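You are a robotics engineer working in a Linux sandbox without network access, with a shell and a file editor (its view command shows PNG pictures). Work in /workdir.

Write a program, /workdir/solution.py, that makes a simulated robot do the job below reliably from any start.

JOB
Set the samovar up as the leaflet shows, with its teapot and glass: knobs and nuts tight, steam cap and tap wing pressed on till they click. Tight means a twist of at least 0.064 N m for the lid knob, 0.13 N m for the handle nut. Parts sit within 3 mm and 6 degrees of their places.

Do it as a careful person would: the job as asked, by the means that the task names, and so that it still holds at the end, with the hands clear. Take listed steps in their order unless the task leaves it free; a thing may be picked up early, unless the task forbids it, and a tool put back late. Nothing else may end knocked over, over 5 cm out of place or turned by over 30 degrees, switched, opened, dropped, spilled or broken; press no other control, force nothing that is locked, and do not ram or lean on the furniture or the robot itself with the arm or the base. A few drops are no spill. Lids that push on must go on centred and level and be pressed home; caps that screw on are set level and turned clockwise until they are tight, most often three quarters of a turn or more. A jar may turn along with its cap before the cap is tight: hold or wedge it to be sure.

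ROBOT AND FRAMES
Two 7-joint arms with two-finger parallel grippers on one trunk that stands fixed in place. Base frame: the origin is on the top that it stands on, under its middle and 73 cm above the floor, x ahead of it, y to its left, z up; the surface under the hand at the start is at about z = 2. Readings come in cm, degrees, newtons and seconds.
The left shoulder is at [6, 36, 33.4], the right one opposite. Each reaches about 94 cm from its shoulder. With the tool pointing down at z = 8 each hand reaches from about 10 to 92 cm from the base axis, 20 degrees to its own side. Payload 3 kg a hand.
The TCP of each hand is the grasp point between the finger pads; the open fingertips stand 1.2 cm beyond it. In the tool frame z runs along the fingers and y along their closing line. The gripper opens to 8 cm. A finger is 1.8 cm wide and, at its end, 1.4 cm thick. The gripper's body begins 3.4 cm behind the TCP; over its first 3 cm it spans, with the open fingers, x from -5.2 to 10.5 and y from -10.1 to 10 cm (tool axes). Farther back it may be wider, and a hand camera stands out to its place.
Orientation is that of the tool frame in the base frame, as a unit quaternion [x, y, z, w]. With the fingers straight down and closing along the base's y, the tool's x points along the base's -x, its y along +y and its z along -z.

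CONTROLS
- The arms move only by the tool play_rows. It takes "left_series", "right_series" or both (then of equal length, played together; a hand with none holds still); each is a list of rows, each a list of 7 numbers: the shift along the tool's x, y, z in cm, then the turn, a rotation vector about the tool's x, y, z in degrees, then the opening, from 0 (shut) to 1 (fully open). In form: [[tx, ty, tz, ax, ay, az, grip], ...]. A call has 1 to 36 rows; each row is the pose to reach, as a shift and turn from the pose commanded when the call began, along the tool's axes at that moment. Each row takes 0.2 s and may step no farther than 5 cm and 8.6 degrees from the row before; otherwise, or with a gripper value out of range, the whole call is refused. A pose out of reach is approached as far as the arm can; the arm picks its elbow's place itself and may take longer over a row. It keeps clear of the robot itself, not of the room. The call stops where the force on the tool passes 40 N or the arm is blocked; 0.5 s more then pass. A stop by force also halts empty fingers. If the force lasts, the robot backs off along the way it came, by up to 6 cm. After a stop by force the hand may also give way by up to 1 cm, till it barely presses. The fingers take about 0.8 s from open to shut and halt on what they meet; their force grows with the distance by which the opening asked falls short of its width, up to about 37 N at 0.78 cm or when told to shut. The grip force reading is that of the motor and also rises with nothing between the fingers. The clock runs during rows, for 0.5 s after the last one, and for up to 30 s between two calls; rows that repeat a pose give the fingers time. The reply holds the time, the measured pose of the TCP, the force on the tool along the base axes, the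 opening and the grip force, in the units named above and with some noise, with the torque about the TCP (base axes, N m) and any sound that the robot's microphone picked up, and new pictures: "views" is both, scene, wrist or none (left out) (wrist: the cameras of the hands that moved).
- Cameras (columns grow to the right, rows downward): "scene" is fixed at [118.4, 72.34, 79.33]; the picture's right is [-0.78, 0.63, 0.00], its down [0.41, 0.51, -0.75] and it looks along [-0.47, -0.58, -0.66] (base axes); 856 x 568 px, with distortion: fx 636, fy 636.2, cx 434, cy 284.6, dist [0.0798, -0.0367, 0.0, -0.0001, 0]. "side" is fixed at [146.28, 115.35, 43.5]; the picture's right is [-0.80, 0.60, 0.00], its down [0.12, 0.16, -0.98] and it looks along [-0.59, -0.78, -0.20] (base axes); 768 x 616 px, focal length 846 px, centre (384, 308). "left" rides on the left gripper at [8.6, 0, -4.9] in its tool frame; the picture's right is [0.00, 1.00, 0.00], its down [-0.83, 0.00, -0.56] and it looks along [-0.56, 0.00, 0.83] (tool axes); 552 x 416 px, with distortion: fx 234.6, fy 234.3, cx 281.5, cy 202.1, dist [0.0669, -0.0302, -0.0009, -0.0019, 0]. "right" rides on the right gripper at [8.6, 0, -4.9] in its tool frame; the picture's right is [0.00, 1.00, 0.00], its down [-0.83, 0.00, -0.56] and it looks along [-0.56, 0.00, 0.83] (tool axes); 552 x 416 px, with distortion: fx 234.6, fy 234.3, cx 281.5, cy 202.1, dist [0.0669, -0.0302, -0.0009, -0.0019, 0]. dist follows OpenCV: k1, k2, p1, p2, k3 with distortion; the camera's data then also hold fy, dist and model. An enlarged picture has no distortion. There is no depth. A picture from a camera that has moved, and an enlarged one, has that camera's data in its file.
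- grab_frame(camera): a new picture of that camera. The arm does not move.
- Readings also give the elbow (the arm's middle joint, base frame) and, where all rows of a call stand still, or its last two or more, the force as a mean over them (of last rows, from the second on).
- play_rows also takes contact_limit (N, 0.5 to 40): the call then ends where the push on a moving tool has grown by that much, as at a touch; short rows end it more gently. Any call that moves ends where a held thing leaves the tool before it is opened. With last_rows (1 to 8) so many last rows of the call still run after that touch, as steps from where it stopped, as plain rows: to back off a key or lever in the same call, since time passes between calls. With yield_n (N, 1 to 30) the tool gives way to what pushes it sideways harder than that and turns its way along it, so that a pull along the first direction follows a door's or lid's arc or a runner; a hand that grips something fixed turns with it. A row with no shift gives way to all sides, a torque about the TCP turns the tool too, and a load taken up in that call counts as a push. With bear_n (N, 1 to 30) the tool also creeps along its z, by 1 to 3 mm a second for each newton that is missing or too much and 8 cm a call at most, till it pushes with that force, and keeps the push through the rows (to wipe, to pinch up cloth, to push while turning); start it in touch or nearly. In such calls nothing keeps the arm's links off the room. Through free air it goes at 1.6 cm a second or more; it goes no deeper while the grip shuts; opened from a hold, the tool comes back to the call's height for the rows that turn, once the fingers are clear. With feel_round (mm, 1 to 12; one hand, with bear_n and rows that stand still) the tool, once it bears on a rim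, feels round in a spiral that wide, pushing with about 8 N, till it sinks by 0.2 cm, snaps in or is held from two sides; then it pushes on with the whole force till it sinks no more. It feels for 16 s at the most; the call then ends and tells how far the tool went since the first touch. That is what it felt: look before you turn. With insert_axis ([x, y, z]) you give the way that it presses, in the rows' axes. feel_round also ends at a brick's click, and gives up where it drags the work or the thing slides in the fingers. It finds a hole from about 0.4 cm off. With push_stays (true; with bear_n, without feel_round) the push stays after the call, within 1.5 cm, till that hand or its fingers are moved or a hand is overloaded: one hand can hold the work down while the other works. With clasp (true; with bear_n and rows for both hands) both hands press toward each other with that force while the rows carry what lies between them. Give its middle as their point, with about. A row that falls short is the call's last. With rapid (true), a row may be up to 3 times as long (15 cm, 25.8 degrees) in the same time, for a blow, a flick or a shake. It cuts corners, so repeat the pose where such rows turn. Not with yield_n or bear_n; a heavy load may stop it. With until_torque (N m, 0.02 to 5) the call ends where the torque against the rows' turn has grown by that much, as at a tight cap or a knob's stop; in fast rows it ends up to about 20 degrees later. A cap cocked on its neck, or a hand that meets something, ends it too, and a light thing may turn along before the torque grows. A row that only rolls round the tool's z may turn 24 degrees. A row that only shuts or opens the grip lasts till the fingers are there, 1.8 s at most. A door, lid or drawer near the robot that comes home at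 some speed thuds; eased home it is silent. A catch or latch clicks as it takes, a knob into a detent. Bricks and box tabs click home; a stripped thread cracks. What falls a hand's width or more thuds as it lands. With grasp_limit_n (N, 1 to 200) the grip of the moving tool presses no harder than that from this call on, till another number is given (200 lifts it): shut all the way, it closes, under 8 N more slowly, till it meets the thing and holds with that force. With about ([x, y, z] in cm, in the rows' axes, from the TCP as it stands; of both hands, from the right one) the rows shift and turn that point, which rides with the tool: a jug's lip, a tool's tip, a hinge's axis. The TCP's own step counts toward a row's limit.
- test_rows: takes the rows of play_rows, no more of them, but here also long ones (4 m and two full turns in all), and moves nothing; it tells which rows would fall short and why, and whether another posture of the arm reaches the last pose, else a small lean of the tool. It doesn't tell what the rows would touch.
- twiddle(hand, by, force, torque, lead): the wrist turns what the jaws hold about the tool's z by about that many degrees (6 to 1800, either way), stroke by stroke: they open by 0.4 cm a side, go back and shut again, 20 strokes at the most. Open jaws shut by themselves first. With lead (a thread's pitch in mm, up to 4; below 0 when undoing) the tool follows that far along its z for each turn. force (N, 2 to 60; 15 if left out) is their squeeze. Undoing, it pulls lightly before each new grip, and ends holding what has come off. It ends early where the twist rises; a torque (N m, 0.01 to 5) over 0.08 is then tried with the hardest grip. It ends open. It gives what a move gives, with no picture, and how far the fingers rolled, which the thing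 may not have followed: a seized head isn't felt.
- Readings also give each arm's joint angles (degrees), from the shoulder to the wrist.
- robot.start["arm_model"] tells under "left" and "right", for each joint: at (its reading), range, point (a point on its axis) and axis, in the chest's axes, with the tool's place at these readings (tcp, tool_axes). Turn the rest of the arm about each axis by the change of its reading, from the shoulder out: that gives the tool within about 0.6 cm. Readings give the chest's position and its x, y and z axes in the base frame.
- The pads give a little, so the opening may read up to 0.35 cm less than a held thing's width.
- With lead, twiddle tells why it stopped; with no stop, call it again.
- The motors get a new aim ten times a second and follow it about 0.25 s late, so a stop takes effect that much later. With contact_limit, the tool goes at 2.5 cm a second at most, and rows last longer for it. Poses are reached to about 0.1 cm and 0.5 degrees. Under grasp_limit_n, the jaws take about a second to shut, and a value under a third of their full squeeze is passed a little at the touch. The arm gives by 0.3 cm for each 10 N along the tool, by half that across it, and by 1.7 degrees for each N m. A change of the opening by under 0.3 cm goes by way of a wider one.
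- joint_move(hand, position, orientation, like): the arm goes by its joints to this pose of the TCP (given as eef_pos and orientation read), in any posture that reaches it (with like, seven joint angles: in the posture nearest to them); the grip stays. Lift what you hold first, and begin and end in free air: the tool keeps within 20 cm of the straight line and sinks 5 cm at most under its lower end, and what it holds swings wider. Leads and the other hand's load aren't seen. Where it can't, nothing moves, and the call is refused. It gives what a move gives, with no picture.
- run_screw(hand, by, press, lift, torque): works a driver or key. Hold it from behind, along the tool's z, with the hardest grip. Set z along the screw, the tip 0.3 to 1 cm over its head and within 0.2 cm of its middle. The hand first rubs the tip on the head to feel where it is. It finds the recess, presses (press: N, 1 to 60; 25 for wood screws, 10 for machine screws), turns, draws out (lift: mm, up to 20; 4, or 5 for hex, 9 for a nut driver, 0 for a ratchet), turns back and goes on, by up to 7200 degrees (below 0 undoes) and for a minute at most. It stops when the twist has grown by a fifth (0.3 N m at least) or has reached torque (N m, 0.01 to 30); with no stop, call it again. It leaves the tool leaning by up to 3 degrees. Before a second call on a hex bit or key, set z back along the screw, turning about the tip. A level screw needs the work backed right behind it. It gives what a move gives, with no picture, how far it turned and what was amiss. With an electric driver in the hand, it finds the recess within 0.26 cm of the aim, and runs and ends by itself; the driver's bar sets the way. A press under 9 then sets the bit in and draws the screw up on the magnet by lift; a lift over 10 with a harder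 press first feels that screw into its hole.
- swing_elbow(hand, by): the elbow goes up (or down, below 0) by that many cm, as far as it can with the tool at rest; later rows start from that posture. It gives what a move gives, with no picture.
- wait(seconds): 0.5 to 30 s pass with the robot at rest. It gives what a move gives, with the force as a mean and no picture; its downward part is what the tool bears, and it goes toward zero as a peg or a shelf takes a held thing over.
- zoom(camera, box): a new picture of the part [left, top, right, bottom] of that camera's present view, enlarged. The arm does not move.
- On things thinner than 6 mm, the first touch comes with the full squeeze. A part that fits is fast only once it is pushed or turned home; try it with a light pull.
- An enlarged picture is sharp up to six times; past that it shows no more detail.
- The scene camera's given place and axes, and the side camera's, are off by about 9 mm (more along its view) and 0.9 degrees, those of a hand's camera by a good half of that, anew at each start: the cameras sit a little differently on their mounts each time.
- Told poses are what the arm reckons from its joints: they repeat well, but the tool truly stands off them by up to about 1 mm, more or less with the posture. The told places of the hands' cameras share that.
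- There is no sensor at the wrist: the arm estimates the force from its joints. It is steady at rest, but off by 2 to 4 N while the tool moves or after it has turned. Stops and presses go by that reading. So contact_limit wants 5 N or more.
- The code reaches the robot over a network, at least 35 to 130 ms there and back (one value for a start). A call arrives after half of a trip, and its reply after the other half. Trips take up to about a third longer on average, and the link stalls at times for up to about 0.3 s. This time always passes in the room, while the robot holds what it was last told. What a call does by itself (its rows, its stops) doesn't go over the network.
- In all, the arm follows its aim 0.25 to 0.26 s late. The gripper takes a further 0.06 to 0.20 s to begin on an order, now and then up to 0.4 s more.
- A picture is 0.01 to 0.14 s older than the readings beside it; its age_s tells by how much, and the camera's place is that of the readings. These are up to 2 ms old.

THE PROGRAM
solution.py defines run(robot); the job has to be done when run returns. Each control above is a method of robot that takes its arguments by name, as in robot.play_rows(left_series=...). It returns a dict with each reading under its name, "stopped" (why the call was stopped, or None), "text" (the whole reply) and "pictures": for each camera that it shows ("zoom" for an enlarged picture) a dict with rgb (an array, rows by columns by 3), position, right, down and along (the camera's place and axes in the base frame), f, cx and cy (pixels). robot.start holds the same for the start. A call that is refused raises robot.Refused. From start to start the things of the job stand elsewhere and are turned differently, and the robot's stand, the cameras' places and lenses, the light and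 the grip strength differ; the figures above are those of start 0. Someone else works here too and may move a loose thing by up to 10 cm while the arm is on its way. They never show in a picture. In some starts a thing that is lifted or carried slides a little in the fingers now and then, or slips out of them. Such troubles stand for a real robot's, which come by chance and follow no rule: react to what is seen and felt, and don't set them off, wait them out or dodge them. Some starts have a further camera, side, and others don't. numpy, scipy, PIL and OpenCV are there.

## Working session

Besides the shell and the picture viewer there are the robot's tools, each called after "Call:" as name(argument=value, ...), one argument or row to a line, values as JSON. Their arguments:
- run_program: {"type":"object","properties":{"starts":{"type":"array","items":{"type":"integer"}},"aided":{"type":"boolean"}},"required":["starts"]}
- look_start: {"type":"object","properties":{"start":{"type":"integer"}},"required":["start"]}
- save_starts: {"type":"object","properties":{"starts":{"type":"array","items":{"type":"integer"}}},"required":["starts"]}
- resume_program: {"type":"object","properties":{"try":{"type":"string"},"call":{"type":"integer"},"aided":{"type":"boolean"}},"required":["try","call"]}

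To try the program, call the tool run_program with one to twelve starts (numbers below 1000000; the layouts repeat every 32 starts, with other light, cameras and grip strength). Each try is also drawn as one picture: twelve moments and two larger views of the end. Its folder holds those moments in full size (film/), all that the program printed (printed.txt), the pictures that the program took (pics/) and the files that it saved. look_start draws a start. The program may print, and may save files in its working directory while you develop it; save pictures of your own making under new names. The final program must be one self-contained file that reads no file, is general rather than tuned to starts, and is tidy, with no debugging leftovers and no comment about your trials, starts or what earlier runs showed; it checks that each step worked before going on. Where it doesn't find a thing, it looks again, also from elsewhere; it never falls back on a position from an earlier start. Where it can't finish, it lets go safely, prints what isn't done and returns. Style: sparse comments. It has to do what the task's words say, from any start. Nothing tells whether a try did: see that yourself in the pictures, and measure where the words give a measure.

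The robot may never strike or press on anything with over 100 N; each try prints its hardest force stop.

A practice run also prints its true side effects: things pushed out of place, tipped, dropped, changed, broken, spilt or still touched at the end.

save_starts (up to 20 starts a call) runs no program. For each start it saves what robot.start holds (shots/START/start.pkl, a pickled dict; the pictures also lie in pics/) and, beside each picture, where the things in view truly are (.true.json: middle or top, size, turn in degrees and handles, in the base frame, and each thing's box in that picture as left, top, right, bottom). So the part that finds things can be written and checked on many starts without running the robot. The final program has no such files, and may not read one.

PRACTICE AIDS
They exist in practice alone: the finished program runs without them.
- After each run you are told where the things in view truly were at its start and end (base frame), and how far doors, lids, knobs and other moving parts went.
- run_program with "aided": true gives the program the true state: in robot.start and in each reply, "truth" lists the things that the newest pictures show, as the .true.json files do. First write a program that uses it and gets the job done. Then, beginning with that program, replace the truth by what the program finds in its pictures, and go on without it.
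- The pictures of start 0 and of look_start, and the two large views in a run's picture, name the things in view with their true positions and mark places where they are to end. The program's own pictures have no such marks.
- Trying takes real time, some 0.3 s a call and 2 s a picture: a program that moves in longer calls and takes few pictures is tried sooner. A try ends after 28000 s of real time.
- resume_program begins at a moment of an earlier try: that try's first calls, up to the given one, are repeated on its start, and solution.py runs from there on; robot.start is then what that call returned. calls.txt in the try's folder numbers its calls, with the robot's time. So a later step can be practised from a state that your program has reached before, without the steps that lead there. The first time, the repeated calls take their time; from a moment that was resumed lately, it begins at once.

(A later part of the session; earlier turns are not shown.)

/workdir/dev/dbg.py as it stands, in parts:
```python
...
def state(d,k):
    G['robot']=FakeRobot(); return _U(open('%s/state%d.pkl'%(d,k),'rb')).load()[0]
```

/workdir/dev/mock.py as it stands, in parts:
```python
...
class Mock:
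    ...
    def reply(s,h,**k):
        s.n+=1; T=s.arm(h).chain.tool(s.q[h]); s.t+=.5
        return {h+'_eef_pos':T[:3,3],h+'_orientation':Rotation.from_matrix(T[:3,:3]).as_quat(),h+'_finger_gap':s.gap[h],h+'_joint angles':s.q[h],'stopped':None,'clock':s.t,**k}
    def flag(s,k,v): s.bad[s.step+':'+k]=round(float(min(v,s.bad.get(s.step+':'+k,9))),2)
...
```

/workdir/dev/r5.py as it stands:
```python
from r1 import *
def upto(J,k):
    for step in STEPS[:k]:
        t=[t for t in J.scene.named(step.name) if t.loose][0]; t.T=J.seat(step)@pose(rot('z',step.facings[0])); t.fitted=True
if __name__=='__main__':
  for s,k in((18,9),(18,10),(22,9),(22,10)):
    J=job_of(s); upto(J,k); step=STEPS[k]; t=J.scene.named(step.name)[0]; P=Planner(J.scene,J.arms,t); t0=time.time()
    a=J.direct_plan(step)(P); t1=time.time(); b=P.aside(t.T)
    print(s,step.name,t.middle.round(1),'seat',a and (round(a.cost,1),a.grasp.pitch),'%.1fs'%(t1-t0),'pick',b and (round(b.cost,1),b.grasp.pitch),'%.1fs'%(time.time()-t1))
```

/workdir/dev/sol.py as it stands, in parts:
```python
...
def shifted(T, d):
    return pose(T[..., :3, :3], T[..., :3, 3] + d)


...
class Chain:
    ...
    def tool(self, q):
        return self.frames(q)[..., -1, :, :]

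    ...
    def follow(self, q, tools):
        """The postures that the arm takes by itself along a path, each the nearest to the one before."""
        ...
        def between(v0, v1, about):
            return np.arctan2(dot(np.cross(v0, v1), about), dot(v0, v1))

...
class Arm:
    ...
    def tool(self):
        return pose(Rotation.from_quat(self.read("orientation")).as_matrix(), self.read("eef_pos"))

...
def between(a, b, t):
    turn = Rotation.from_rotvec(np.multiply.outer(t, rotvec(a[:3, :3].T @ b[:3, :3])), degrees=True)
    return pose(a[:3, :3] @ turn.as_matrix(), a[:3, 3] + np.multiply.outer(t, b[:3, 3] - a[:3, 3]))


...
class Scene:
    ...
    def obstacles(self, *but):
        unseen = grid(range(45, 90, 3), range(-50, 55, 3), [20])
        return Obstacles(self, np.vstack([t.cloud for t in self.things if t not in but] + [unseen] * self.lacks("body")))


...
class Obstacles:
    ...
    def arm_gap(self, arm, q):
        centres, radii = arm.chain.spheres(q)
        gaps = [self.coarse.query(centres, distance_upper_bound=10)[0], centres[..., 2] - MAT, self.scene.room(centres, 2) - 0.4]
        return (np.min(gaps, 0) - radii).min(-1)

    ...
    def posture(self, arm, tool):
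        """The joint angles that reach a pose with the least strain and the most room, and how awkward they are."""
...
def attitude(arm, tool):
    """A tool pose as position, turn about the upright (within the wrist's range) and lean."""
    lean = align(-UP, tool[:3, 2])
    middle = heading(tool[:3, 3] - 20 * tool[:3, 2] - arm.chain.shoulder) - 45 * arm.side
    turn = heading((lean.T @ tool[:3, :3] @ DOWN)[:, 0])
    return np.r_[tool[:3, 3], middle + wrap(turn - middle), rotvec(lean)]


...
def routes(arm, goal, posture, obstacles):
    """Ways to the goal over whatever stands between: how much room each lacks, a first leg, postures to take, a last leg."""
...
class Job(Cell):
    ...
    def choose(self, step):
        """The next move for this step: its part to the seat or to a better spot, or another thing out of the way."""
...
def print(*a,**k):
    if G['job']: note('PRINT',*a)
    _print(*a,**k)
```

Call:
run_program(
  starts=[35,36,41,42,46,56,61,95,90],
)

```text
start 35: the program ran to its end; ended at 1218 s after 713 calls; force stops 0; side effects: none; picture: runs/037_start35/film.png
truly, at the start (base frame, cm): samovar body middle [66.8, 4.4, 10.4], turned 90.0 degrees; fire tube middle [81.5, -33.5, 10.3], turned -167.0 degrees; samovar lid middle [56.3, -22.7, 4.2], turned -43.0 degrees; handle grip middle [87.3, -20.4, 3.0], turned -81.0 degrees; handle grip middle [78.5, -26.1, 4.8], turned 46.0 degrees; samovar crown middle [46.9, 27.5, 3.9], turned -80.0 degrees; tap spindle middle [50.0, 12.5, 4.1], turned -120.0 degrees; small teapot middle [61.1, 39.3, 6.3], turned 180.0 degrees; tea strainer middle [79.5, 32.7, 5.0], turned 55.0 degrees; small teapot lid middle [84.5, 18.3, 3.6], turned -5.0 degrees; glass holder middle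 [74.4, 54.6, 3.8], turned 31.0 degrees; waisted tea glass middle [80.2, 43.1, 6.4], turned -76.0 degrees; lid knob middle [81.6, -17.0, 4.0], turned 116.0 degrees; handle nut middle [71.6, -26.5, 3.7], turned 125.0 degrees; lid knob middle [86.5, -0.4, 3.2], turned -11.0 degrees; handle nut middle [74.9, -41.1, 2.9], turned 45.0 degrees
truly, at the end (base frame, cm): samovar body middle [66.8, 4.4, 10.4], turned 90.0 degrees; fire tube middle [61.7, 4.4, 15.3], turned -167.0 degrees; samovar lid middle [61.9, 4.4, 19.2], turned 88.0 degrees; handle grip middle [61.9, 14.5, 15.8], turned 142.0 degrees; handle grip middle [61.8, -5.8, 15.8], turned 36.0 degrees; samovar crown middle [61.8, 4.4, 23.3], turned -81.0 degrees; tap spindle middle [71.8, 4.4, 11.8], turned -170.0 degrees; small teapot middle [61.8, 4.4, 28.1], turned 89.0 degrees; tea strainer middle [61.7, 4.4, 29.8], turned 55.0 degrees; small teapot lid middle [61.7, 4.4, 32.9], turned -3.0 degrees; glass holder middle [75.8, 11.1, 4.4], turned 88.0 degrees; waisted tea glass middle [75.8, 10.0, 6.7], turned -131.0 degrees; lid knob middle [61.7, -0.2, 20.2], turned 32.0 degrees; handle nut middle [61.7, -5.8, 18.7], turned 107.0 degrees; lid knob middle [62.0, 9.0, 20.2], turned 137.0 degrees; handle nut middle [61.8, 14.6, 18.7], turned 101.0 degrees
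the grip is not where it was; looking again
the glass slipped out of the fingers; looking again
The samovar is set up.

start 36: the program ran to its end; ended at 1352 s after 770 calls; force stops 0; side effects: none; picture: runs/037_start36/film.png
truly, at the start (base frame, cm): samovar body middle [65.9, -3.9, 10.4], turned -91.0 degrees; fire tube middle [48.7, -14.8, 9.5], turned -75.0 degrees; samovar lid middle [54.0, -25.9, 4.2], turned 6.0 degrees; handle grip middle [63.4, -18.7, 4.8], turned 81.0 degrees; handle grip middle [55.7, -35.1, 4.8], turned 116.0 degrees; samovar crown middle [49.8, 18.3, 3.9], turned 68.0 degrees; tap spindle middle [68.9, 45.1, 4.1], turned -51.0 degrees; small teapot middle [61.1, 34.3, 6.3], turned 180.0 degrees; tea strainer middle [77.9, 22.5, 5.0], turned -142.0 degrees; small teapot lid middle [82.5, 13.1, 3.6], turned -1.0 degrees; glass holder middle [83.2, 32.6, 4.6], turned -152.0 degrees; waisted tea glass middle [75.0, 34.3, 6.4], turned -107.0 degrees; lid knob middle [65.9, -41.2, 3.2], turned -55.0 degrees; handle nut middle [84.1, -16.9, 2.9], turned 177.0 degrees; lid knob middle [84.6, -24.5, 4.0], turned 82.0 degrees; handle nut middle [86.1, -5.5, 2.9], turned 107.0 degrees
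truly, at the end (base frame, cm): samovar body middle [62.5, -1.4, 10.4], turned -106.0 degrees; fire tube middle [67.3, -2.8, 15.3], turned -91.0 degrees; samovar lid middle [67.2, -2.8, 19.2], turned -105.0 degrees; handle grip middle [64.4, -12.5, 15.8], turned -65.0 degrees; handle grip middle [70.2, 7.0, 15.8], turned 99.0 degrees; samovar crown middle [67.3, -2.8, 23.3], turned 72.0 degrees; tap spindle middle [57.8, 0.0, 11.8], turned 92.0 degrees; small teapot middle [67.3, -2.7, 28.1], turned -106.0 degrees; tea strainer middle [67.4, -2.6, 29.8], turned -139.0 degrees; small teapot lid middle [67.4, -2.7, 32.9], turned 2.0 degrees; glass holder middle [52.0, -5.4, 4.4], turned -106.0 degrees; waisted tea glass middle [52.2, -4.4, 6.7], turned -114.0 degrees; lid knob middle [68.4, 1.6, 20.2], turned -42.0 degrees; handle nut middle [70.2, 7.0, 18.7], turned -45.0 degrees; lid knob middle [66.0, -7.2, 20.2], turned 72.0 degrees; handle nut middle [64.5, -12.6, 18.7], turned -125.0 degrees
the nut slipped out of the fingers; looking again
The samovar is set up.

start 41: the program ran to its end; ended at 1262 s after 712 calls; force stops 1, the hardest at 63 N; side effects: none; picture: runs/037_start41/film.png
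truly, at the start (base frame, cm): samovar body middle [68.3, 8.6, 10.4], turned -180.0 degrees; fire tube middle [72.5, -44.1, 3.9], turned 180.0 degrees; samovar lid middle [52.9, -24.0, 4.1], turned 103.0 degrees; handle grip middle [84.7, -14.7, 4.8], turned -180.0 degrees; handle grip middle [77.1, -7.9, 4.0], turned 19.0 degrees; samovar crown middle [49.0, 5.7, 3.9], turned 131.0 degrees; tap spindle middle [48.0, 35.9, 4.1], turned 37.0 degrees; small teapot middle [61.1, 39.3, 6.3], turned 180.0 degrees; tea strainer middle [50.4, 18.5, 4.2], turned 37.0 degrees; small teapot lid middle [75.9, 36.8, 4.4], turned 167.0 degrees; glass holder middle [85.5, 29.5, 4.6], turned 64.0 degrees; waisted tea glass middle [85.5, 47.4, 5.6], turned 71.0 degrees; lid knob middle [77.6, -29.3, 4.0], turned -10.0 degrees; handle nut middle [69.6, -17.1, 3.7], turned 49.0 degrees; lid knob middle [63.5, -8.9, 3.2], turned -23.0 degrees; handle nut middle [49.3, -11.8, 2.9], turned 108.0 degrees
truly, at the end (base frame, cm): samovar body middle [68.2, 8.6, 10.4], turned 180.0 degrees; fire tube middle [68.3, 3.6, 15.3], turned 177.0 degrees; samovar lid middle [68.2, 3.7, 19.2], turned 179.0 degrees; handle grip middle [78.3, 3.5, 15.8], turned -129.0 degrees; handle grip middle [58.0, 3.7, 15.8], turned -23.0 degrees; samovar crown middle [68.3, 3.6, 23.3], turned 131.0 degrees; tap spindle middle [68.2, 13.7, 11.8], turned 97.0 degrees; small teapot middle [68.4, 3.7, 28.1], turned 180.0 degrees; tea strainer middle [68.3, 3.7, 29.8], turned 37.0 degrees; small teapot lid middle [68.4, 3.6, 32.9], turned 167.0 degrees; glass holder middle [61.4, 17.7, 4.4], turned -179.0 degrees; waisted tea glass middle [62.4, 17.8, 6.7], turned 41.0 degrees; lid knob middle [72.8, 3.6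, 20.2], turned -11.0 degrees; handle nut middle [58.0, 3.7, 18.7], turned 57.0 degrees; lid knob middle [63.6, 3.8, 20.2], turned -55.0 degrees; handle nut middle [78.4, 3.6, 18.7], turned 119.0 degrees
joint_move was refused: it found no way there; nothing moved; looking again
the grip is not where it was; looking again
The samovar is set up.

start 42: the program ran to its end; ended at 1745 s after 965 calls; force stops 0; side effects: none; picture: runs/037_start42/film.png
truly, at the start (base frame, cm): samovar body middle [67.5, 6.0, 10.4], turned -91.0 degrees; fire tube middle [66.5, -43.4, 3.9], turned 178.0 degrees; samovar lid middle [53.3, -19.9, 4.2], turned 64.0 degrees; handle grip middle [86.9, -6.3, 4.0], turned -166.0 degrees; handle grip middle [79.9, -13.4, 4.8], turned 15.0 degrees; samovar crown middle [48.9, 35.4, 3.9], turned -4.0 degrees; tap spindle middle [48.7, 15.4, 4.1], turned 122.0 degrees; small teapot middle [61.1, 39.3, 6.3], turned -180.0 degrees; tea strainer middle [66.6, 18.7, 4.2], turned 160.0 degrees; small teapot lid middle [75.3, 38.6, 4.4], turned 27.0 degrees; glass holder middle [85.7, 44.5, 4.6], turned 136.0 degrees; waisted tea glass middle [66.1, 31.1, 6.4], turned -171.0 degrees; lid knob middle [54.3, -7.9, 3.2], turned -10.0 degrees; handle nut middle [84.0, -33.2, 3.7], turned -37.0 degrees; lid knob middle [87.9, -25.2, 3.2], turned -67.0 degrees; handle nut middle [87.6, 4.4, 2.9], turned 138.0 degrees
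truly, at the end (base frame, cm): samovar body middle [67.1, 4.9, 10.4], turned -91.0 degrees; fire tube middle [72.1, 4.6, 15.3], turned -61.0 degrees; samovar lid middle [72.0, 4.7, 19.2], turned -92.0 degrees; handle grip middle [71.8, -5.4, 15.8], turned -168.0 degrees; handle grip middle [72.4, 15.0, 15.8], turned -117.0 degrees; samovar crown middle [72.1, 4.6, 23.3], turned -6.0 degrees; tap spindle middle [62.1, 5.0, 11.8], turned -9.0 degrees; small teapot middle [72.2, 4.7, 28.1], turned -92.0 degrees; tea strainer middle [72.3, 4.6, 29.8], turned -30.0 degrees; small teapot lid middle [72.3, 4.6, 32.9], turned 25.0 degrees; glass holder middle [58.0, -1.7, 4.4], turned -91.0 degrees; waisted tea glass middle [58.0, -0.8, 6.7], turned 178.0 degrees; lid knob middle [72.2, 9.3, 20.2], turned -8.0 degrees; handle nut middle [72.4, 14.9, 18.7], turned 43.0 degrees; lid knob middle [71.9, 0.1, 20.2], turned -14.0 degrees; handle nut middle [71.9, -5.5, 18.7], turned 127.0 degrees
the crown is not where it was; looking again
The samovar is set up.

start 46: the program ran to its end; ended at 1355 s after 769 calls; force stops 0; side effects: none; picture: runs/037_start46/film.png
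truly, at the start (base frame, cm): samovar body middle [66.7, 0.7, 10.4], turned 88.0 degrees; fire tube middle [78.4, -20.6, 10.3], turned 15.0 degrees; samovar lid middle [58.5, -20.9, 4.2], turned 89.0 degrees; handle grip middle [57.1, -30.8, 4.8], turned -39.0 degrees; handle grip middle [66.9, -23.2, 4.8], turned 8.0 degrees; samovar crown middle [48.2, 23.8, 3.9], turned 165.0 degrees; tap spindle middle [68.5, 54.9, 4.1], turned 153.0 degrees; small teapot middle [54.1, 36.9, 6.3], turned 15.0 degrees; tea strainer middle [85.0, 31.6, 5.0], turned -25.0 degrees; small teapot lid middle [62.4, 19.0, 3.6], turned 77.0 degrees; glass holder middle [74.2, 33.0, 4.6], turned 115.0 degrees; waisted tea glass middle [80.6, 24.4, 6.4], turned 5.0 degrees; lid knob middle [50.1, -6.5, 3.2], turned -11.0 degrees; handle nut middle [71.7, -23.4, 3.7], turned -9.0 degrees; lid knob middle [50.3, 12.4, 3.2], turned 101.0 degrees; handle nut middle [84.7, -7.0, 2.9], turned 62.0 degrees
truly, at the end (base frame, cm): samovar body middle [63.9, 0.4, 10.4], turned 94.0 degrees; fire tube middle [59.0, 0.1, 15.3], turned 18.0 degrees; samovar lid middle [59.0, 0.2, 19.2], turned 94.0 degrees; handle grip middle [58.3, 10.2, 15.8], turned -51.0 degrees; handle grip middle [59.6, -10.1, 15.8], turned 77.0 degrees; samovar crown middle [59.0, 0.2, 23.3], turned 169.0 degrees; tap spindle middle [68.9, 0.7, 11.8], turned 157.0 degrees; small teapot middle [59.1, 0.2, 28.1], turned 93.0 degrees; tea strainer middle [59.1, 0.3, 29.8], turned -21.0 degrees; small teapot lid middle [59.1, 0.2, 32.9], turned 80.0 degrees; glass holder middle [72.5, 7.7, 4.4], turned 92.0 degrees; waisted tea glass middle [72.6, 6.7, 6.7], turned -31.0 degrees; lid knob middle [58.7, 4.8, 20.2], turned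 37.0 degrees; handle nut middle [59.6, -10.1, 18.7], turned -31.0 degrees; lid knob middle [59.3, -4.4, 20.2], turned 63.0 degrees; handle nut middle [58.3, 10.3, 18.7], turned -119.0 degrees
the grip slipped out of the fingers; looking again
the nut is not where it was; looking again
The samovar is set up.

start 56: the program ran to its end; ended at 1636 s after 879 calls; force stops 0; side effects: none; picture: runs/037_start56/film.png
truly, at the start (base frame, cm): samovar body middle [74.9, 6.5, 10.4], turned 88.0 degrees; fire tube middle [66.8, -16.6, 10.3], turned 80.0 degrees; samovar lid middle [53.1, -20.7, 4.2], turned 133.0 degrees; handle grip middle [48.4, -7.2, 4.0], turned 114.0 degrees; handle grip middle [65.1, -37.1, 3.0], turned -15.0 degrees; samovar crown middle [48.9, 26.6, 3.9], turned 65.0 degrees; tap spindle middle [54.2, 10.1, 4.1], turned -95.0 degrees; small teapot middle [62.9, 42.7, 6.3], turned 1.0 degrees; tea strainer middle [67.3, 24.3, 5.0], turned 61.0 degrees; small teapot lid middle [73.5, 34.5, 4.4], turned -90.0 degrees; glass holder middle [85.5, 46.5, 4.2], turned 10.0 degrees; waisted tea glass middle [60.9, 18.3, 4.0], turned 173.0 degrees; lid knob middle [55.6, 4.8, 3.2], turned -128.0 degrees; handle nut middle [67.0, -30.5, 3.7], turned -105.0 degrees; lid knob middle [73.8, -39.8, 3.2], turned -40.0 degrees; handle nut middle [74.4, -9.3, 2.9], turned -117.0 degrees
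truly, at the end (base frame, cm): samovar body middle [71.6, 6.2, 10.4], turned 92.0 degrees; fire tube middle [66.7, 6.0, 15.3], turned 82.0 degrees; samovar lid middle [66.7, 6.1, 19.2], turned 92.0 degrees; handle grip middle [66.9, -4.2, 15.8], turned 87.0 degrees; handle grip middle [66.3, 16.2, 15.8], turned 95.0 degrees; samovar crown middle [66.7, 6.0, 23.3], turned 67.0 degrees; tap spindle middle [76.6, 6.3, 11.8], turned -175.0 degrees; small teapot middle [66.6, 5.9, 28.1], turned 92.0 degrees; tea strainer middle [66.7, 6.0, 29.8], turned 64.0 degrees; small teapot lid middle [66.8, 6.0, 32.9], turned -89.0 degrees; glass holder middle [80.4, 13.3, 4.4], turned 91.0 degrees; waisted tea glass middle [80.5, 12.2, 6.7], turned -70.0 degrees; lid knob middle [66.6, 10.7, 20.2], turned 21.0 degrees; handle nut middle [67.0, -4.2, 18.7], turned -98.0 degrees; lid knob middle [66.9, 1.5, 20.2], turned 5.0 degrees; handle nut middle [66.3, 16.2, 18.7], turned -120.0 degrees
the fingers missed the cap; looking again
the knob slipped out of the fingers; looking again
the teapot slipped out of the fingers; looking again
The samovar is set up.

start 61: the program ran to its end; ended at 1193 s after 643 calls; force stops 0; side effects: none; picture: runs/037_start61/film.png
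truly, at the start (base frame, cm): samovar body middle [62.4, 5.4, 10.4], turned 91.0 degrees; fire tube middle [82.9, -8.6, 9.5], turned 47.0 degrees; samovar lid middle [52.5, -17.9, 4.0], turned -78.0 degrees; handle grip middle [63.4, -23.0, 4.8], turned -7.0 degrees; handle grip middle [67.0, -9.7, 4.0], turned 166.0 degrees; samovar crown middle [58.5, 31.1, 4.7], turned 75.0 degrees; tap spindle middle [72.8, 22.9, 4.1], turned -124.0 degrees; small teapot middle [67.9, 38.4, 6.3], turned 92.0 degrees; tea strainer middle [47.3, 34.4, 4.2], turned -144.0 degrees; small teapot lid middle [79.9, 30.3, 4.4], turned 1.0 degrees; glass holder middle [81.0, 10.1, 3.8], turned -147.0 degrees; waisted tea glass middle [84.5, 19.1, 3.9], turned -1.0 degrees; lid knob middle [81.7, -25.9, 4.0], turned 8.0 degrees; handle nut middle [84.2, -0.3, 2.9], turned -159.0 degrees; lid knob middle [81.5, -22.2, 4.0], turned 31.0 degrees; handle nut middle [72.9, -34.0, 3.7], turned -161.0 degrees
truly, at the end (base frame, cm): samovar body middle [62.4, 5.4, 10.4], turned 91.0 degrees; fire tube middle [57.4, 5.3, 15.3], turned 49.0 degrees; samovar lid middle [57.3, 5.3, 19.2], turned 91.0 degrees; handle grip middle [57.5, -4.8, 15.8], turned -37.0 degrees; handle grip middle [57.2, 15.5, 15.8], turned -75.0 degrees; samovar crown middle [57.5, 5.4, 23.3], turned 76.0 degrees; tap spindle middle [67.4, 5.5, 11.8], turned -153.0 degrees; small teapot middle [57.5, 5.4, 28.1], turned 90.0 degrees; tea strainer middle [57.5, 5.4, 29.8], turned -143.0 degrees; small teapot lid middle [57.5, 5.4, 32.9], turned 1.0 degrees; glass holder middle [71.3, 12.4, 4.4], turned 89.0 degrees; waisted tea glass middle [71.3, 11.4, 6.7], turned 46.0 degrees; lid knob middle [57.3, 9.9, 20.2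], turned -35.0 degrees; handle nut middle [57.3, 15.6, 18.7], turned 129.0 degrees; lid knob middle [57.4, 0.7, 20.2], turned 38.0 degrees; handle nut middle [57.5, -4.8, 18.7], turned -162.0 degrees
The samovar is set up.

start 95: the program ran to its end; ended at 1332 s after 730 calls; force stops 0; side effects: none; picture: runs/037_start95/film.png
truly, at the start (base frame, cm): samovar body middle [61.8, 4.1, 10.4], turned -89.0 degrees; fire tube middle [76.1, -28.5, 10.3], turned 41.0 degrees; samovar lid middle [53.0, -27.2, 4.1], turned 113.0 degrees; handle grip middle [67.3, -23.6, 4.8], turned -165.0 degrees; handle grip middle [82.8, -8.9, 4.0], turned 131.0 degrees; samovar crown middle [52.3, 28.3, 4.5], turned 93.0 degrees; tap spindle middle [68.3, 52.8, 4.1], turned 126.0 degrees; small teapot middle [61.1, 39.3, 6.3], turned -180.0 degrees; tea strainer middle [82.7, 11.6, 4.2], turned 89.0 degrees; small teapot lid middle [76.6, 30.6, 4.4], turned 20.0 degrees; glass holder middle [87.1, 35.5, 4.2], turned 100.0 degrees; waisted tea glass middle [82.9, 19.4, 5.6], turned 130.0 degrees; lid knob middle [63.7, -30.9, 4.0], turned 23.0 degrees; handle nut middle [69.4, -39.1, 2.9], turned -168.0 degrees; lid knob middle [88.5, -25.9, 3.2], turned -69.0 degrees; handle nut middle [83.8, -29.4, 3.7], turned -115.0 degrees
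truly, at the end (base frame, cm): samovar body middle [61.8, 4.1, 10.4], turned -90.0 degrees; fire tube middle [66.7, 4.2, 15.3], turned 41.0 degrees; samovar lid middle [66.7, 4.2, 19.2], turned -89.0 degrees; handle grip middle [66.7, 14.4, 15.8], turned -144.0 degrees; handle grip middle [66.9, -6.1, 15.8], turned 130.0 degrees; samovar crown middle [66.7, 4.1, 23.3], turned 87.0 degrees; tap spindle middle [56.8, 4.0, 11.8], turned -104.0 degrees; small teapot middle [66.7, 4.1, 28.1], turned -89.0 degrees; tea strainer middle [66.7, 4.0, 29.8], turned 120.0 degrees; small teapot lid middle [66.7, 3.9, 32.9], turned 15.0 degrees; glass holder middle [52.8, -2.7, 4.4], turned -90.0 degrees; waisted tea glass middle [52.8, -1.8, 6.7], turned -120.0 degrees; lid knob middle [66.6, 8.8, 20.2], turned 45.0 degrees; handle nut middle [66.9, -6.0, 18.7], turned 149.0 degrees; lid knob middle [66.7, -0.4, 20.2], turned -29.0 degrees; handle nut middle [66.7, 14.4, 18.7], turned -123.0 degrees
the lid slipped out of the fingers; looking again
the nut is not where it was; looking again
the nut slipped out of the fingers; looking again
The samovar is set up.

start 90: the program ran to its end; ended at 1302 s after 746 calls; force stops 1, the hardest at 40 N; side effects: none; picture: runs/037_start90/film.png
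truly, at the start (base frame, cm): samovar body middle [67.0, 5.3, 10.4], turned 90.0 degrees; fire tube middle [67.2, -30.0, 10.3], turned 170.0 degrees; samovar lid middle [52.8, -13.8, 3.9], turned 96.0 degrees; handle grip middle [72.3, -33.1, 4.8], turned -85.0 degrees; handle grip middle [64.1, -24.2, 4.8], turned 156.0 degrees; samovar crown middle [67.0, 23.2, 4.6], turned -31.0 degrees; tap spindle middle [77.2, 49.3, 4.1], turned -170.0 degrees; small teapot middle [61.1, 39.3, 6.3], turned -180.0 degrees; tea strainer middle [85.4, 7.5, 4.2], turned -166.0 degrees; small teapot lid middle [84.4, 21.9, 3.6], turned -75.0 degrees; glass holder middle [69.6, 52.4, 3.8], turned -48.0 degrees; waisted tea glass middle [75.5, 37.3, 6.4], turned 117.0 degrees; lid knob middle [60.5, -33.3, 4.0], turned -68.0 degrees; handle nut middle [87.5, -37.6, 2.9], turned -82.0 degrees; lid knob middle [64.4, -9.4, 3.2], turned -66.0 degrees; handle nut middle [86.9, -4.2, 2.9], turned -24.0 degrees
truly, at the end (base frame, cm): samovar body middle [66.9, 5.3, 10.4], turned 90.0 degrees; fire tube middle [61.9, 5.4, 15.3], turned 170.0 degrees; samovar lid middle [62.0, 5.4, 19.2], turned 89.0 degrees; handle grip middle [62.0, 15.5, 15.8], turned -98.0 degrees; handle grip middle [61.9, -4.9, 15.8], turned 98.0 degrees; samovar crown middle [61.9, 5.4, 23.3], turned -33.0 degrees; tap spindle middle [72.0, 5.3, 11.8], turned 179.0 degrees; small teapot middle [61.9, 5.4, 28.1], turned 89.0 degrees; tea strainer middle [61.9, 5.5, 29.8], turned 93.0 degrees; small teapot lid middle [62.0, 5.5, 32.9], turned -75.0 degrees; glass holder middle [75.9, 12.1, 4.4], turned 90.0 degrees; waisted tea glass middle [76.0, 11.0, 6.7], turned 127.0 degrees; lid knob middle [62.0,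 0.8, 20.2], turned -64.0 degrees; handle nut middle [62.0, -4.9, 18.7], turned -92.0 degrees; lid knob middle [62.1, 10.0, 20.2], turned -56.0 degrees; handle nut middle [61.9, 15.5, 18.7], turned 154.0 degrees
the grip is not where it was; looking again
the grip does not go onto the body; looking again
The samovar is set up.
```

```bash
cd /workdir; dev/sm 41 90 2>&1 | cut -c1-230; grep -h "route fault" runs/037*/log.txt runs/036*/log.txt | awk '{print $4}' | sort -n | tr '\n' ' '; grep -n " ! " runs/037*/log.txt | grep -v "twiddle\|snap\|joint_move.*None None" | cut -c1-220
```

```text
--41
69|51 SCENE peg mat 0 (69,-24), cup mat 0 (69,34), body 71 (68,4), teapot 85 (61,39), lid 85 (53,-24) t8, tube 77 (72,-44) t90, potlid 114 (76,37), gl
70|82 tube stage [66.00 -23.61 2.80] t0 right cost 5.28 pitch -52 w 3.80 yaw 93 135
277|476 route fault 20.29
280|483 PRINT joint_move was refused: it found no way there; nothing moved; looking again
300|520 SCENE  LACKS []
336|595 PRINT the grip is not where it was; looking again
357|637 SCENE grip 104 (84,-8) LACKS []
708|1255 PRINT The samovar is set up.
711|1261 END
--90
67|48 SCENE peg mat 0 (69,-24), cup mat 0 (69,35), body 53 (62,5), tube 84 (67,-30), teapot 77 (61,39), lid 75 (53,-14) t4, potlid 95 (84,22), straine
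194|298 knob stage [51.00 -11.69 2.00] t0 right cost 5.20 pitch -15 w 1.90 yaw 129 180
281|462 PRINT the grip is not where it was; looking again
293|482 SCENE grip 78 (68,-30) LACKS []
335|540 PRINT the grip does not go onto the body; looking again
350|568 SCENE  LACKS []
407|658 nut stage [67.00 -17.69 2.80] t0 right cost 3.34 pitch -7 w 1.86 yaw 0 0
468|810 nut stage [67.00 -17.69 2.80] t0 right cost 6.15 pitch 45 w 1.86 yaw -119 -45
630|1111 strainer stage [61.00 31.31 2.80] t0 left cost 6.22 pitch 45 w 5.20 yaw 100 0
743|1293 PRINT The samovar is set up.
746|1301 END
0.10 0.10 0.10 0.10 0.10 0.10 0.27 1.50 20.29 runs/037_start35/log.txt:97:359|583   ! play_rows [61.63 15.04 16.17] the right tool went since the first touch: [-0.08, 0.05, -4.82] stopped in row 2 (right hand): it sank and bears again, or is held from two sides; the
runs/037_start35/log.txt:197:672|1151   ! play_rows [80.19 43.21 11.66] None stopped in row 6 (left hand): the held thing left the tool; the commanded pose is now the measured one 
runs/037_start36/log.txt:117:515|914   ! play_rows [68.01 -14.11 22.91] thud stopped in row 12 (right hand): the held thing left the tool; the commanded pose is now the measured one 
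runs/037_start41/log.txt:75:280|483   ! joint_move [80.50 -51.39 75.13] None stopped (right hand): the force on the tool passed its limit at 63 N (the readings are from after the stop); the commanded pose is now the meas
runs/037_start46/log.txt:71:283|473   ! play_rows [65.84 -17.49 22.10] None stopped in row 7 (right hand): the held thing left the tool; the commanded pose is now the measured one 
runs/037_start56/log.txt:51:222|330   ! play_rows [62.86 7.24 26.64] thud stopped in row 14 (right hand): the held thing left the tool; the commanded pose is now the measured one 
runs/037_start56/log.txt:175:697|1318   ! play_rows [62.74 42.67 11.47] None stopped in row 6 (left hand): the held thing left the tool; the commanded pose is now the measured one 
runs/037_start90/log.txt:120:422|685   ! play_rows [66.96 -17.68 4.23] None stopped in row 1 (right hand): the force on the tool passed its limit at 40 N (the readings are from after the stop); the commanded pose is now 
runs/037_start95/log.txt:15:112|150   ! play_rows [52.80 -27.17 7.02] None stopped in row 6 (left hand): the held thing left the tool; the commanded pose is now the measured one 
runs/037_start95/log.txt:115:434|773   ! play_rows [67.99 -10.12 21.10] None stopped in row 12 (right hand): the held thing left the tool; the commanded pose is now the measured one 
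```

```bash
cd /workdir; dev/lc 41 255 305 | cut -c1-220; awk '$1>=262 && $1<=286' runs/037_start41/joints.txt | cut -c1-120; sed -n '/^27[5-9] /p;/^28[0-3] /p' runs/037_start41/calls.txt | tr '\n' ';'; echo; dev/lc 90 293 440 | cut -c1-200; awk '$1>=415 && $1<=425' runs/037_start90/joints.txt | cut -c1-120
```

```text
257|437 measure knob [0.05 -0.02 0.08 0 0 0] at [63.73 3.55 19.05] tilt 0.89 sup [0.69 0.69] [227, 227, 1] v77,78
260|442 took [-0.10 -0.01 -0.01 -0.22 0.13 0.24] gap -0.15 f [-0.70 1.60 0.30]
266|448 measure knob [0.02 0.02 0.06 0 0 0] at [63.66 3.76 19.01] tilt 0.95 sup [0.70 0.67] [211, 209, 1] v79,80
266|448 mate lid [-0.05 -0.04 0.01] 0 sup 0.57 v79,80
266|448 VERIFY knob [0.02 0.06 0]
267|449 ==== STEP 5 grip
267|449 PLAN grip seat right cost 3.50 pitch -6 w 2.34 yaw 19 29
271|466 measure grip [0.14 -0.09 -0.01 0 0 0] at [84.74 -14.70 2.79] tilt 0.07 sup [0.78 0.78] [243, 242, 243] v81,82
274|471 took [-0.09 -0.01 0 0.28 0.46 0.04] gap -0.29 f [1.00 -0.10 0]
277|476 route fault 20.29
280|483   ! joint_move [80.50 -51.39 75.13] None stopped (right hand): the force on the tool passed its limit at 63 N (the readings are
280|483 PRINT joint_move was refused: it found no way there; nothing moved; looking again
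284|496 lower [0.03 0.02 -0.03 0 0.04 -0.34] f [0.80 -0.30 1.80] gap 2.05 True
300|520 SCENE  LACKS []
300|520 PLAN grip seat left cost 2.71 pitch -6 w 2.34 yaw -40 29
262 -1 445.1 35.0 33.4 -0.7 88.4 0.6 58.1 46.0 26.0 -22.08 55.21 -1.1 -1.1 -1.7 2.65
263 -1 446.6 35.0 31.1 -0.6 86.2 0.5 62.6 46.0 25.21 -22.72 56.21 -2.0 0.5 1.2 2.65
264 -1 446.6 35.0 31.1 -0.6 86.2 0.5 62.6 46.0 25.21 -22.72 56.21 -2.0 0.5 1.2 2.65
265 -1 448.2 30.4 45.8 -1.3 59.4 1.2 74.8 40.9 30.61 -21.8 49.52 0.0 -2.0 0.2 2.65
266 -1 448.2 30.4 45.8 -1.3 59.4 1.2 74.8 40.9 30.61 -21.8 49.52 0.0 -2.0 0.2 2.65
267 -1 449.6 30.4 45.7 -1.4 59.5 1.2 74.7 40.9 30.6 -21.82 49.59 -0.9 -1.7 -0.6 2.65
268 -1 463.9 20.8 39.8 2.7 79.7 -2.2 54.4 4.1 30.69 -26.2 52.39 -0.9 -0.3 -1.5 3.75
269 -1 463.9 20.8 39.8 2.7 79.7 -2.2 54.4 4.1 30.69 -26.2 52.39 -0.9 -0.3 -1.5 3.75
270 -1 466.1 14.0 64.9 2.0 52.3 -1.5 56.6 -4.5 37.07 -28.01 39.3 -2.6 -0.1 -1.1 3.75
271 -1 466.1 14.0 64.9 2.0 52.3 -1.5 56.6 -4.5 37.07 -28.01 39.3 -2.6 -0.1 -1.1 3.75
272 -1 467.5 14.0 66.2 2.0 50.9 -1.5 56.7 -4.5 37.22 -27.91 38.61 -1.8 -0.3 -0.7 3.75
273 -1 470.1 14.4 73.3 1.6 43.2 -1.8 57.5 -4.3 37.61 -27.7 34.63 0.8 0.5 -0.2 3.75
274 -1 471.2 14.4 74.3 1.7 41.2 -1.7 59.0 -4.4 37.59 -27.6 34.01 1.0 -0.1 0.0 2.05
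275 -1 473.0 14.3 71.9 1.7 43.4 -1.7 59.2 -4.4 37.49 -27.7 35.39 -0.1 1.2 -1.4 2.05
276 -1 476.4 30.4 49.8 5.2 56.9 -5.1 67.7 5.3 31.01 -20.49 47.5 -1.2 -0.4 0.9 2.05
277 -1 476.4 30.4 49.8 5.2 56.9 -5.1 67.7 5.3 31.01 -20.49 47.5 -1.2 -0.4 0.9 2.05
278 -1 480.2 30.8 50.1 5.2 46.7 -4.9 77.7 4.8 31.01 -20.2 47.4 -2.4 -0.5 -1.2 2.05
279 -1 482.4 11.1 34.4 -14.6 41.9 -25.9 63.7 -13.9 30.4 -33.41 54.99 -1.3 2.6 0.0 2.05
280 -1 483.5 6.0 30.5 -20.4 39.7 -32.0 60.4 -18.9 28.9 -36.49 56.71 -0.5 4.7 0.2 2.05
281 -1 485.1 4.5 35.9 -21.9 29.5 -26.5 64.8 -23.0 30.9 -37.09 54.5 1.2 3.1 1.1 2.05
282 -1 490.9 17.6 23.8 -4.3 127.9 2.5 23.0 11.4 25.51 -30.5 59.0 1.4 0.7 1.8 2.05
283 -1 492.0 17.8 25.3 -4.7 127.7 1.9 21.7 11.7 26.2 -30.21 58.4 0.1 0.7 0.5 2.05
284 -1 496.2 17.6 29.7 -4.3 126.6 2.5 18.5 11.9 27.89 -29.71 56.79 0.8 -0.3 1.8 2.05
285 -1 497.3 17.6 29.7 -4.3 126.6 2.5 18.4 11.9 27.89 -29.71 56.79 0.8 0.0 1.2 2.95
286 -1 498.9 18.2 23.6 -5.0 128.7 1.7 22.5 12.4 25.41 -30.41 59.1 1.3 0.2 1.1 2.95
275 473.0 s play_rows;276 476.4 s play_rows;277 476.5 s zoom;278 480.2 s play_rows;279 482.4 s joint_move;280 483.5 s joint_move;281 485.1 s play_rows;282 490.9 s play_rows;283 492.0 s play_rows;
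293|482 SCENE grip 78 (68,-30) LACKS []
293|482 PLAN grip seat right cost 0.94 pitch 0 w 2.34 yaw 10 -59
297|488 measure grip [0.05 0 0.08 0 0 0] at [68.35 -30.16 2.88] tilt 0.68 sup [0.53 0.64] [177, 175, 177] v87,88
300|493 took [0 -0.06 -0.03 0.34 0.03 0.02] gap -0.13 f [-1.60 -0.80 0.30]
307|502 mate body [-0.08 0.10 0] -0.05 sup 0.59 v89,90
308|502 hold -0.03 [-0.03 0 -0.05 0.33 -0.40 0] gap 2.21 sup 0.85 v91
311|508 lower [0.07 0.02 3.94 -0.12 0 -0.06] f [0.20 -1.40 -0.40] gap 2.21 True
312|509 lower [0.08 0.01 3.94 -0.12 0 -0.06] f [0.20 -0.50 0.60] gap 2.21 True
317|515 mate body [-0.03 0.01 0.01] -0.02 sup 0.59 v92,93
318|515 hold -0.02 [0 0 0 0.10 -0.11 0] gap 2.21 sup 0.86 v94
321|520 lower [0.12 0.05 4.88 -0.20 -0.13 -0.04] f [0.60 -0.10 0] gap 2.21 True
322|522 lower [0.10 0.07 3.97 -0.20 -0.13 -0.04] f [-0.50 -1.40 0.90] gap 2.21 True
323|523 lower [0.09 0.03 3.97 -0.20 -0.13 -0.04] f [-0.40 -1.50 0.60] gap 2.21 True
328|529 mate body [0 0 0.01] -0.04 sup 0.62 v95,96
329|529 hold -0.02 [0 0 0 0.01 -0.06 0] gap 2.21 sup 0.86 v97
332|534 lower [0.07 0.03 4.87 -0.05 -0.20 -0.10] f [0.90 -0.60 0.30] gap 2.21 True
333|536 lower [0.09 0.01 3.99 0.03 -0.29 -0.16] f [2.00 -2.60 0.60] gap 2.21 True
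334|537 lower [0.09 0.02 3.97 0.03 -0.29 -0.16] f [2.20 -1.10 1.20] gap 2.21 True
335|540 PRINT the grip does not go onto the body; looking again
339|550 lower [-0.06 0.01 0.12 0.25 -0.10 0.34] f [0.40 0.10 0.90] gap 2.21 True
340|551 lower [-0.06 0 0.12 0.25 -0.10 0.34] f [-0.60 0.10 0.40] gap 2.21 True
350|568 SCENE  LACKS []
350|568 PLAN grip seat left cost 0.84 pitch 0 w 2.34 yaw -19 -59
360|585 measure grip [0.03 0.04 0.01 0 0 0] at [61.84 -18.66 2.81] tilt 0.12 sup [0.79 0.72] [285, 284, 285] v102,103
363|590 took [-0.03 -0.05 0.03 0.11 -0.02 -0.30] gap -0.29 f [-0.10 0.30 -0.90]
368|596 mate body [0.02 0.01 0.03] 0.08 sup 0.68 v104,105
369|596 hold 0.01 [-0.01 0 -0.02 0.07 -0.31 0] gap 2.03 sup 0.89 v106
372|606 lower [0.08 -0.04 0.03 -0.21 0.24 0.11] f [-0.40 0.80 1.20] gap 2.03 True
377|610 measure grip [-0.04 0.01 0.02 0 0 0] at [61.94 -4.88 13.82] tilt 0.12 sup [0.81 0.70] [275, 274, 275] v107,108
377|610 VERIFY grip [0.05 0.02 0]
378|612 ==== STEP 6 grip
378|612 PLAN grip seat right cost 0.95 pitch 0 w 2.34 yaw 79 60
386|624 measure grip [0.06 0.03 0.14 0 0 0] at [72.30 -33.14 2.94] tilt 0.27 sup [0.63 0.64] [222, 222, 222] v109,110
389|630 took [0.01 -0.01 -0.07 -0.01 -0.16 -0.18] gap -0.21 f [0.00 0.80 -0.10]
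396|640 mate body [0.19 -0.17 0.02] -0.31 sup 0.55 v111,112
397|640 hold 0.04 [-0.02 0 -0.03 -0.12 -0.24 0] gap 2.11 sup 0.72 v113
400|651 lower [0.05 0.03 0.12 0.17 0.18 0.02] f [1.00 -0.40 -0.20] gap 2.08 True
401|652 lower [0.09 0.07 0.11 0.17 0.18 0.02] f [-0.40 -0.60 0.60] gap 2.03 True
406|656 measure grip [-0.05 -0.11 0.12 0 0 0] at [62.11 15.35 13.92] tilt 0.32 sup [0.67 0.69] [207, 207, 207] v114,115
406|656 VERIFY grip [0.05 0.12 0]
407|658 ==== STEP 7 nut
407|658 PLAN nut stage [67.00 -17.69 2.80] t0 right cost 3.34 pitch -7 w 1.86 yaw 0 0
413|668 measure nut [0.15 -0.22 -0.05 0 0 0] at [87.73 -37.85 1.95] tilt 0.57 sup [0.64 0.53] [147, 144, 106] v116,117
417|675 took [-0.08 0.04 -0.05 -0.24 0.05 -0.10] gap -0.04 f [0.50 0.90 2.30]
421|684 lower [-0.03 -0.03 -0.10 0.11 0.11 0.01] f [-0.10 0 1.30] gap 1.82 False
422|685   ! play_rows [66.96 -17.68 4.23] None  1 (right hand): the force on the tool passed its limit at 40 N (the readings are from a
423|686 PLAN nut seat right cost 1.21 pitch 0 w 1.86 yaw 130 129
429|696 measure nut [-0.16 0.05 0.11 0 0 0] at [66.81 -17.67 2.91] tilt 0.32 sup [0.65 0.59] [202, 200, 121] v118,119
432|701 took [0.04 0.01 0 0.06 -0.15 -0.19] gap -0.07 f [0.20 0.10 1.20]
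437|707 mate body [-0.06 0.13 0] -0.01 sup 0.45 v120,121
438|707 hold 0.06 [0.00 0.01 0 0.11 -0.77 0] gap 1.79 sup 0.66 v122
415 -1 672.8 -0.9 74.4 -1.0 44.1 1.5 54.2 -1.9 38.61 -36.6 33.99 -1.4 0.2 2.5 3.25
416 -1 674.0 -0.9 74.5 -1.0 44.0 1.5 54.2 -2.0 38.59 -36.69 33.9 -0.3 -0.3 1.8 3.25
417 -1 675.1 -0.9 74.5 -0.9 43.9 1.5 54.2 -2.0 38.59 -36.69 33.9 0.5 0.9 2.3 1.82
418 -1 676.9 -0.9 72.0 -1.0 46.6 1.5 54.1 -2.0 38.59 -36.6 35.29 0.1 -0.2 -1.3 1.82
419 -1 680.9 19.3 36.1 -2.4 112.5 -2.2 24.0 19.2 30.0 -28.0 54.08 0.3 -0.1 -0.6 1.82
420 -1 682.1 18.8 37.4 -1.9 111.9 -1.8 23.6 18.8 30.5 -28.0 53.5 0.8 -0.5 -1.7 1.82
421 -1 684.3 18.8 38.7 -1.9 111.7 -1.8 22.6 18.8 30.9 -27.81 52.93 -0.1 0.0 1.3 1.82
422 -1 685.2 18.9 38.6 -2.0 111.7 -1.8 22.6 18.9 30.9 -27.81 52.93 0.0 -0.5 0.8 3.12
423 -1 686.8 19.0 33.0 -2.1 114.2 -1.9 25.8 18.9 28.89 -28.37 55.41 0.3 -0.2 0.7 2.73
424 -1 690.9 8.6 23.0 12.3 114.1 -8.8 40.8 -51.5 25.31 -31.3 59.32 -1.4 -1.1 -0.5 3.22
425 -1 692.2 27.3 22.7 -7.1 114.1 2.7 40.7 -59.0 23.99 -27.79 59.41 -0.2 -0.4 -1.1 3.22
```

```bash
cd /workdir/dev; cat > r7.py <<'EOF'
from r5 import *
def put(a,q,gap):
    q=np.array(q,float); T=a.chain.tool(q); h=a.hand
    a.readings[h+'_joint angles']=q; a.readings[h+'_eef_pos']=T[:3,3]; a.readings[h+'_orientation']=Rotation.from_matrix(T[:3,:3]).as_quat(); a.readings[h+'_finger_gap']=gap
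EOF
python - <<'EOF' 2>&1 | cut -c1-200
from r7 import *
J=state('/workdir/runs/037_start41',5); step=STEPS[5]
p=J.choose(step); a=p.arm; print(p.cost,a.hand,p.goal[:3,3],p.grasp.pitch)
put(a,[30.4,49.8,5.2,56.9,-5.1,67.7,5.3],2.05); a.opening=0; a.load=p.thing; a.hold=inv(p.grasp.tool)
O=J.scene.obstacles(a.load)
for d in ([0,0,0],[.1,0,0],[-.1,0,0],[0,.1,0],[0,-.1,0],[0,0,-.1]):
    work=shifted(p.goal@p.grasp.tool,d); print(d,O.posture(a,work)[0].round(0),O.posture(a,work)[1], O.arm_gap(a,O.posture(a,work)[0]))
work=p.goal@p.grasp.tool; goal=shifted(work,UP*7)
post=a.chain.follow(O.posture(a,work)[0], between(work, goal, np.linspace(0, 1, 4)))[-1]; print(post.round(0), attitude(a,goal).round(0), attitude(a,a.tool).round(0))
for lack,first,ps,last in routes(a,goal,post,O):
    tools=np.array(list(first)+list(last)); q=a.chain.follow(a.joints,tools)
    print(round(lack,2),len(first),len(ps),len(last),tools[:,0,3].min().round(1),tools[:,2,3].max().round(1),'mingap',O.arm_gap(a,q).min().round(1), q[O.arm_gap(a,q).argmin()].round(0))
EOF
```

```text
3.504216283279831 right [78.423  3.655 13.8  ] -6
[0, 0, 0] [28. 68.  1. 37. -1. 69. -1.] 1.3244791227082753 3.6827907819356023
[0.1, 0, 0] [25. 69. 10. 35. -9. 70.  1.] 1.6070426360758137 3.9584664855050002
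[-0.1, 0, 0] [28. 67.  1. 38. -1. 69. -1.] 1.0703635291641589 4.124497238565497
[0, 0.1, 0] [25. 69.  9. 36. -9. 70.  1.] 1.487439085655892 4.15789343486339
[0, -0.1, 0] [28. 67.  1. 38. -1. 69. -1.] 1.1621687689414615 3.964934586885726
[0, 0, -0.1] [28. 68.  1. 37. -1. 69. -1.] 1.3227690965186483 3.656414626764751
[28. 67.  1. 28. -1. 78. -1.] [78.  4. 23. 30.  3. -5.  0.] [72.  7. 25. 30.  3. -5.  0.]
0.0 0 0 16 72.5 24.9 mingap 4.1 [27. 68.  5. 27. -5. 79. -0.]
0.0 11 1 5 67.6 26.4 mingap 4.1 [27. 68.  5. 27. -5. 79. -0.]
0.52 7 2 6 69.2 26.4 mingap 4.1 [27. 68.  5. 27. -5. 79. -0.]
0.1 6 2 5 72.5 24.8 mingap 4.1 [27. 68.  5. 27. -5. 79. -0.]
0.0 0 0 16 72.5 30.8 mingap 4.1 [27. 68.  5. 27. -5. 79. -0.]
0.09 11 1 5 58.6 27.4 mingap 4.1 [27. 68.  5. 27. -4. 79. -0.]
1.23 7 1 6 63.7 27.4 mingap 4.1 [27. 68.  5. 27. -4. 79. -0.]
0.1 6 2 5 72.5 27.3 mingap 4.1 [27. 68.  5. 27. -5. 79. -0.]
0.02 11 1 5 64.0 33.6 mingap 4.1 [27. 68.  5. 27. -4. 79. -0.]
0.54 7 2 6 67.0 30.3 mingap 4.1 [27. 68.  5. 27. -4. 79. -0.]
0.1 6 2 5 72.5 27.3 mingap 4.1 [27. 68.  5. 27. -5. 79. -0.]
0.0 0 0 16 72.5 24.9 mingap 4.1 [27. 68.  5. 27. -5. 79. -0.]
0.0 11 1 5 67.6 39.3 mingap 4.1 [27. 68.  5. 27. -5. 79. -0.]
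0.39 7 2 6 69.2 33.8 mingap 4.1 [27. 68.  5. 27. -5. 79. -0.]
0.1 6 2 5 72.5 24.8 mingap 4.1 [27. 68.  5. 27. -5. 79. -0.]
1.52 11 1 5 72.5 24.8 mingap 1.5 [31. 73.  5. 17. -5. 81.  2.]
0.97 7 1 6 72.5 24.8 mingap 1.5 [31. 73.  5. 17. -5. 81.  2.]
0.1 6 2 5 72.5 24.8 mingap 4.1 [27. 68.  5. 27. -5. 79. -0.]
0.09 0 0 16 72.5 31.4 mingap 4.3 [27. 68.  6. 27. -6. 79. -0.]
```

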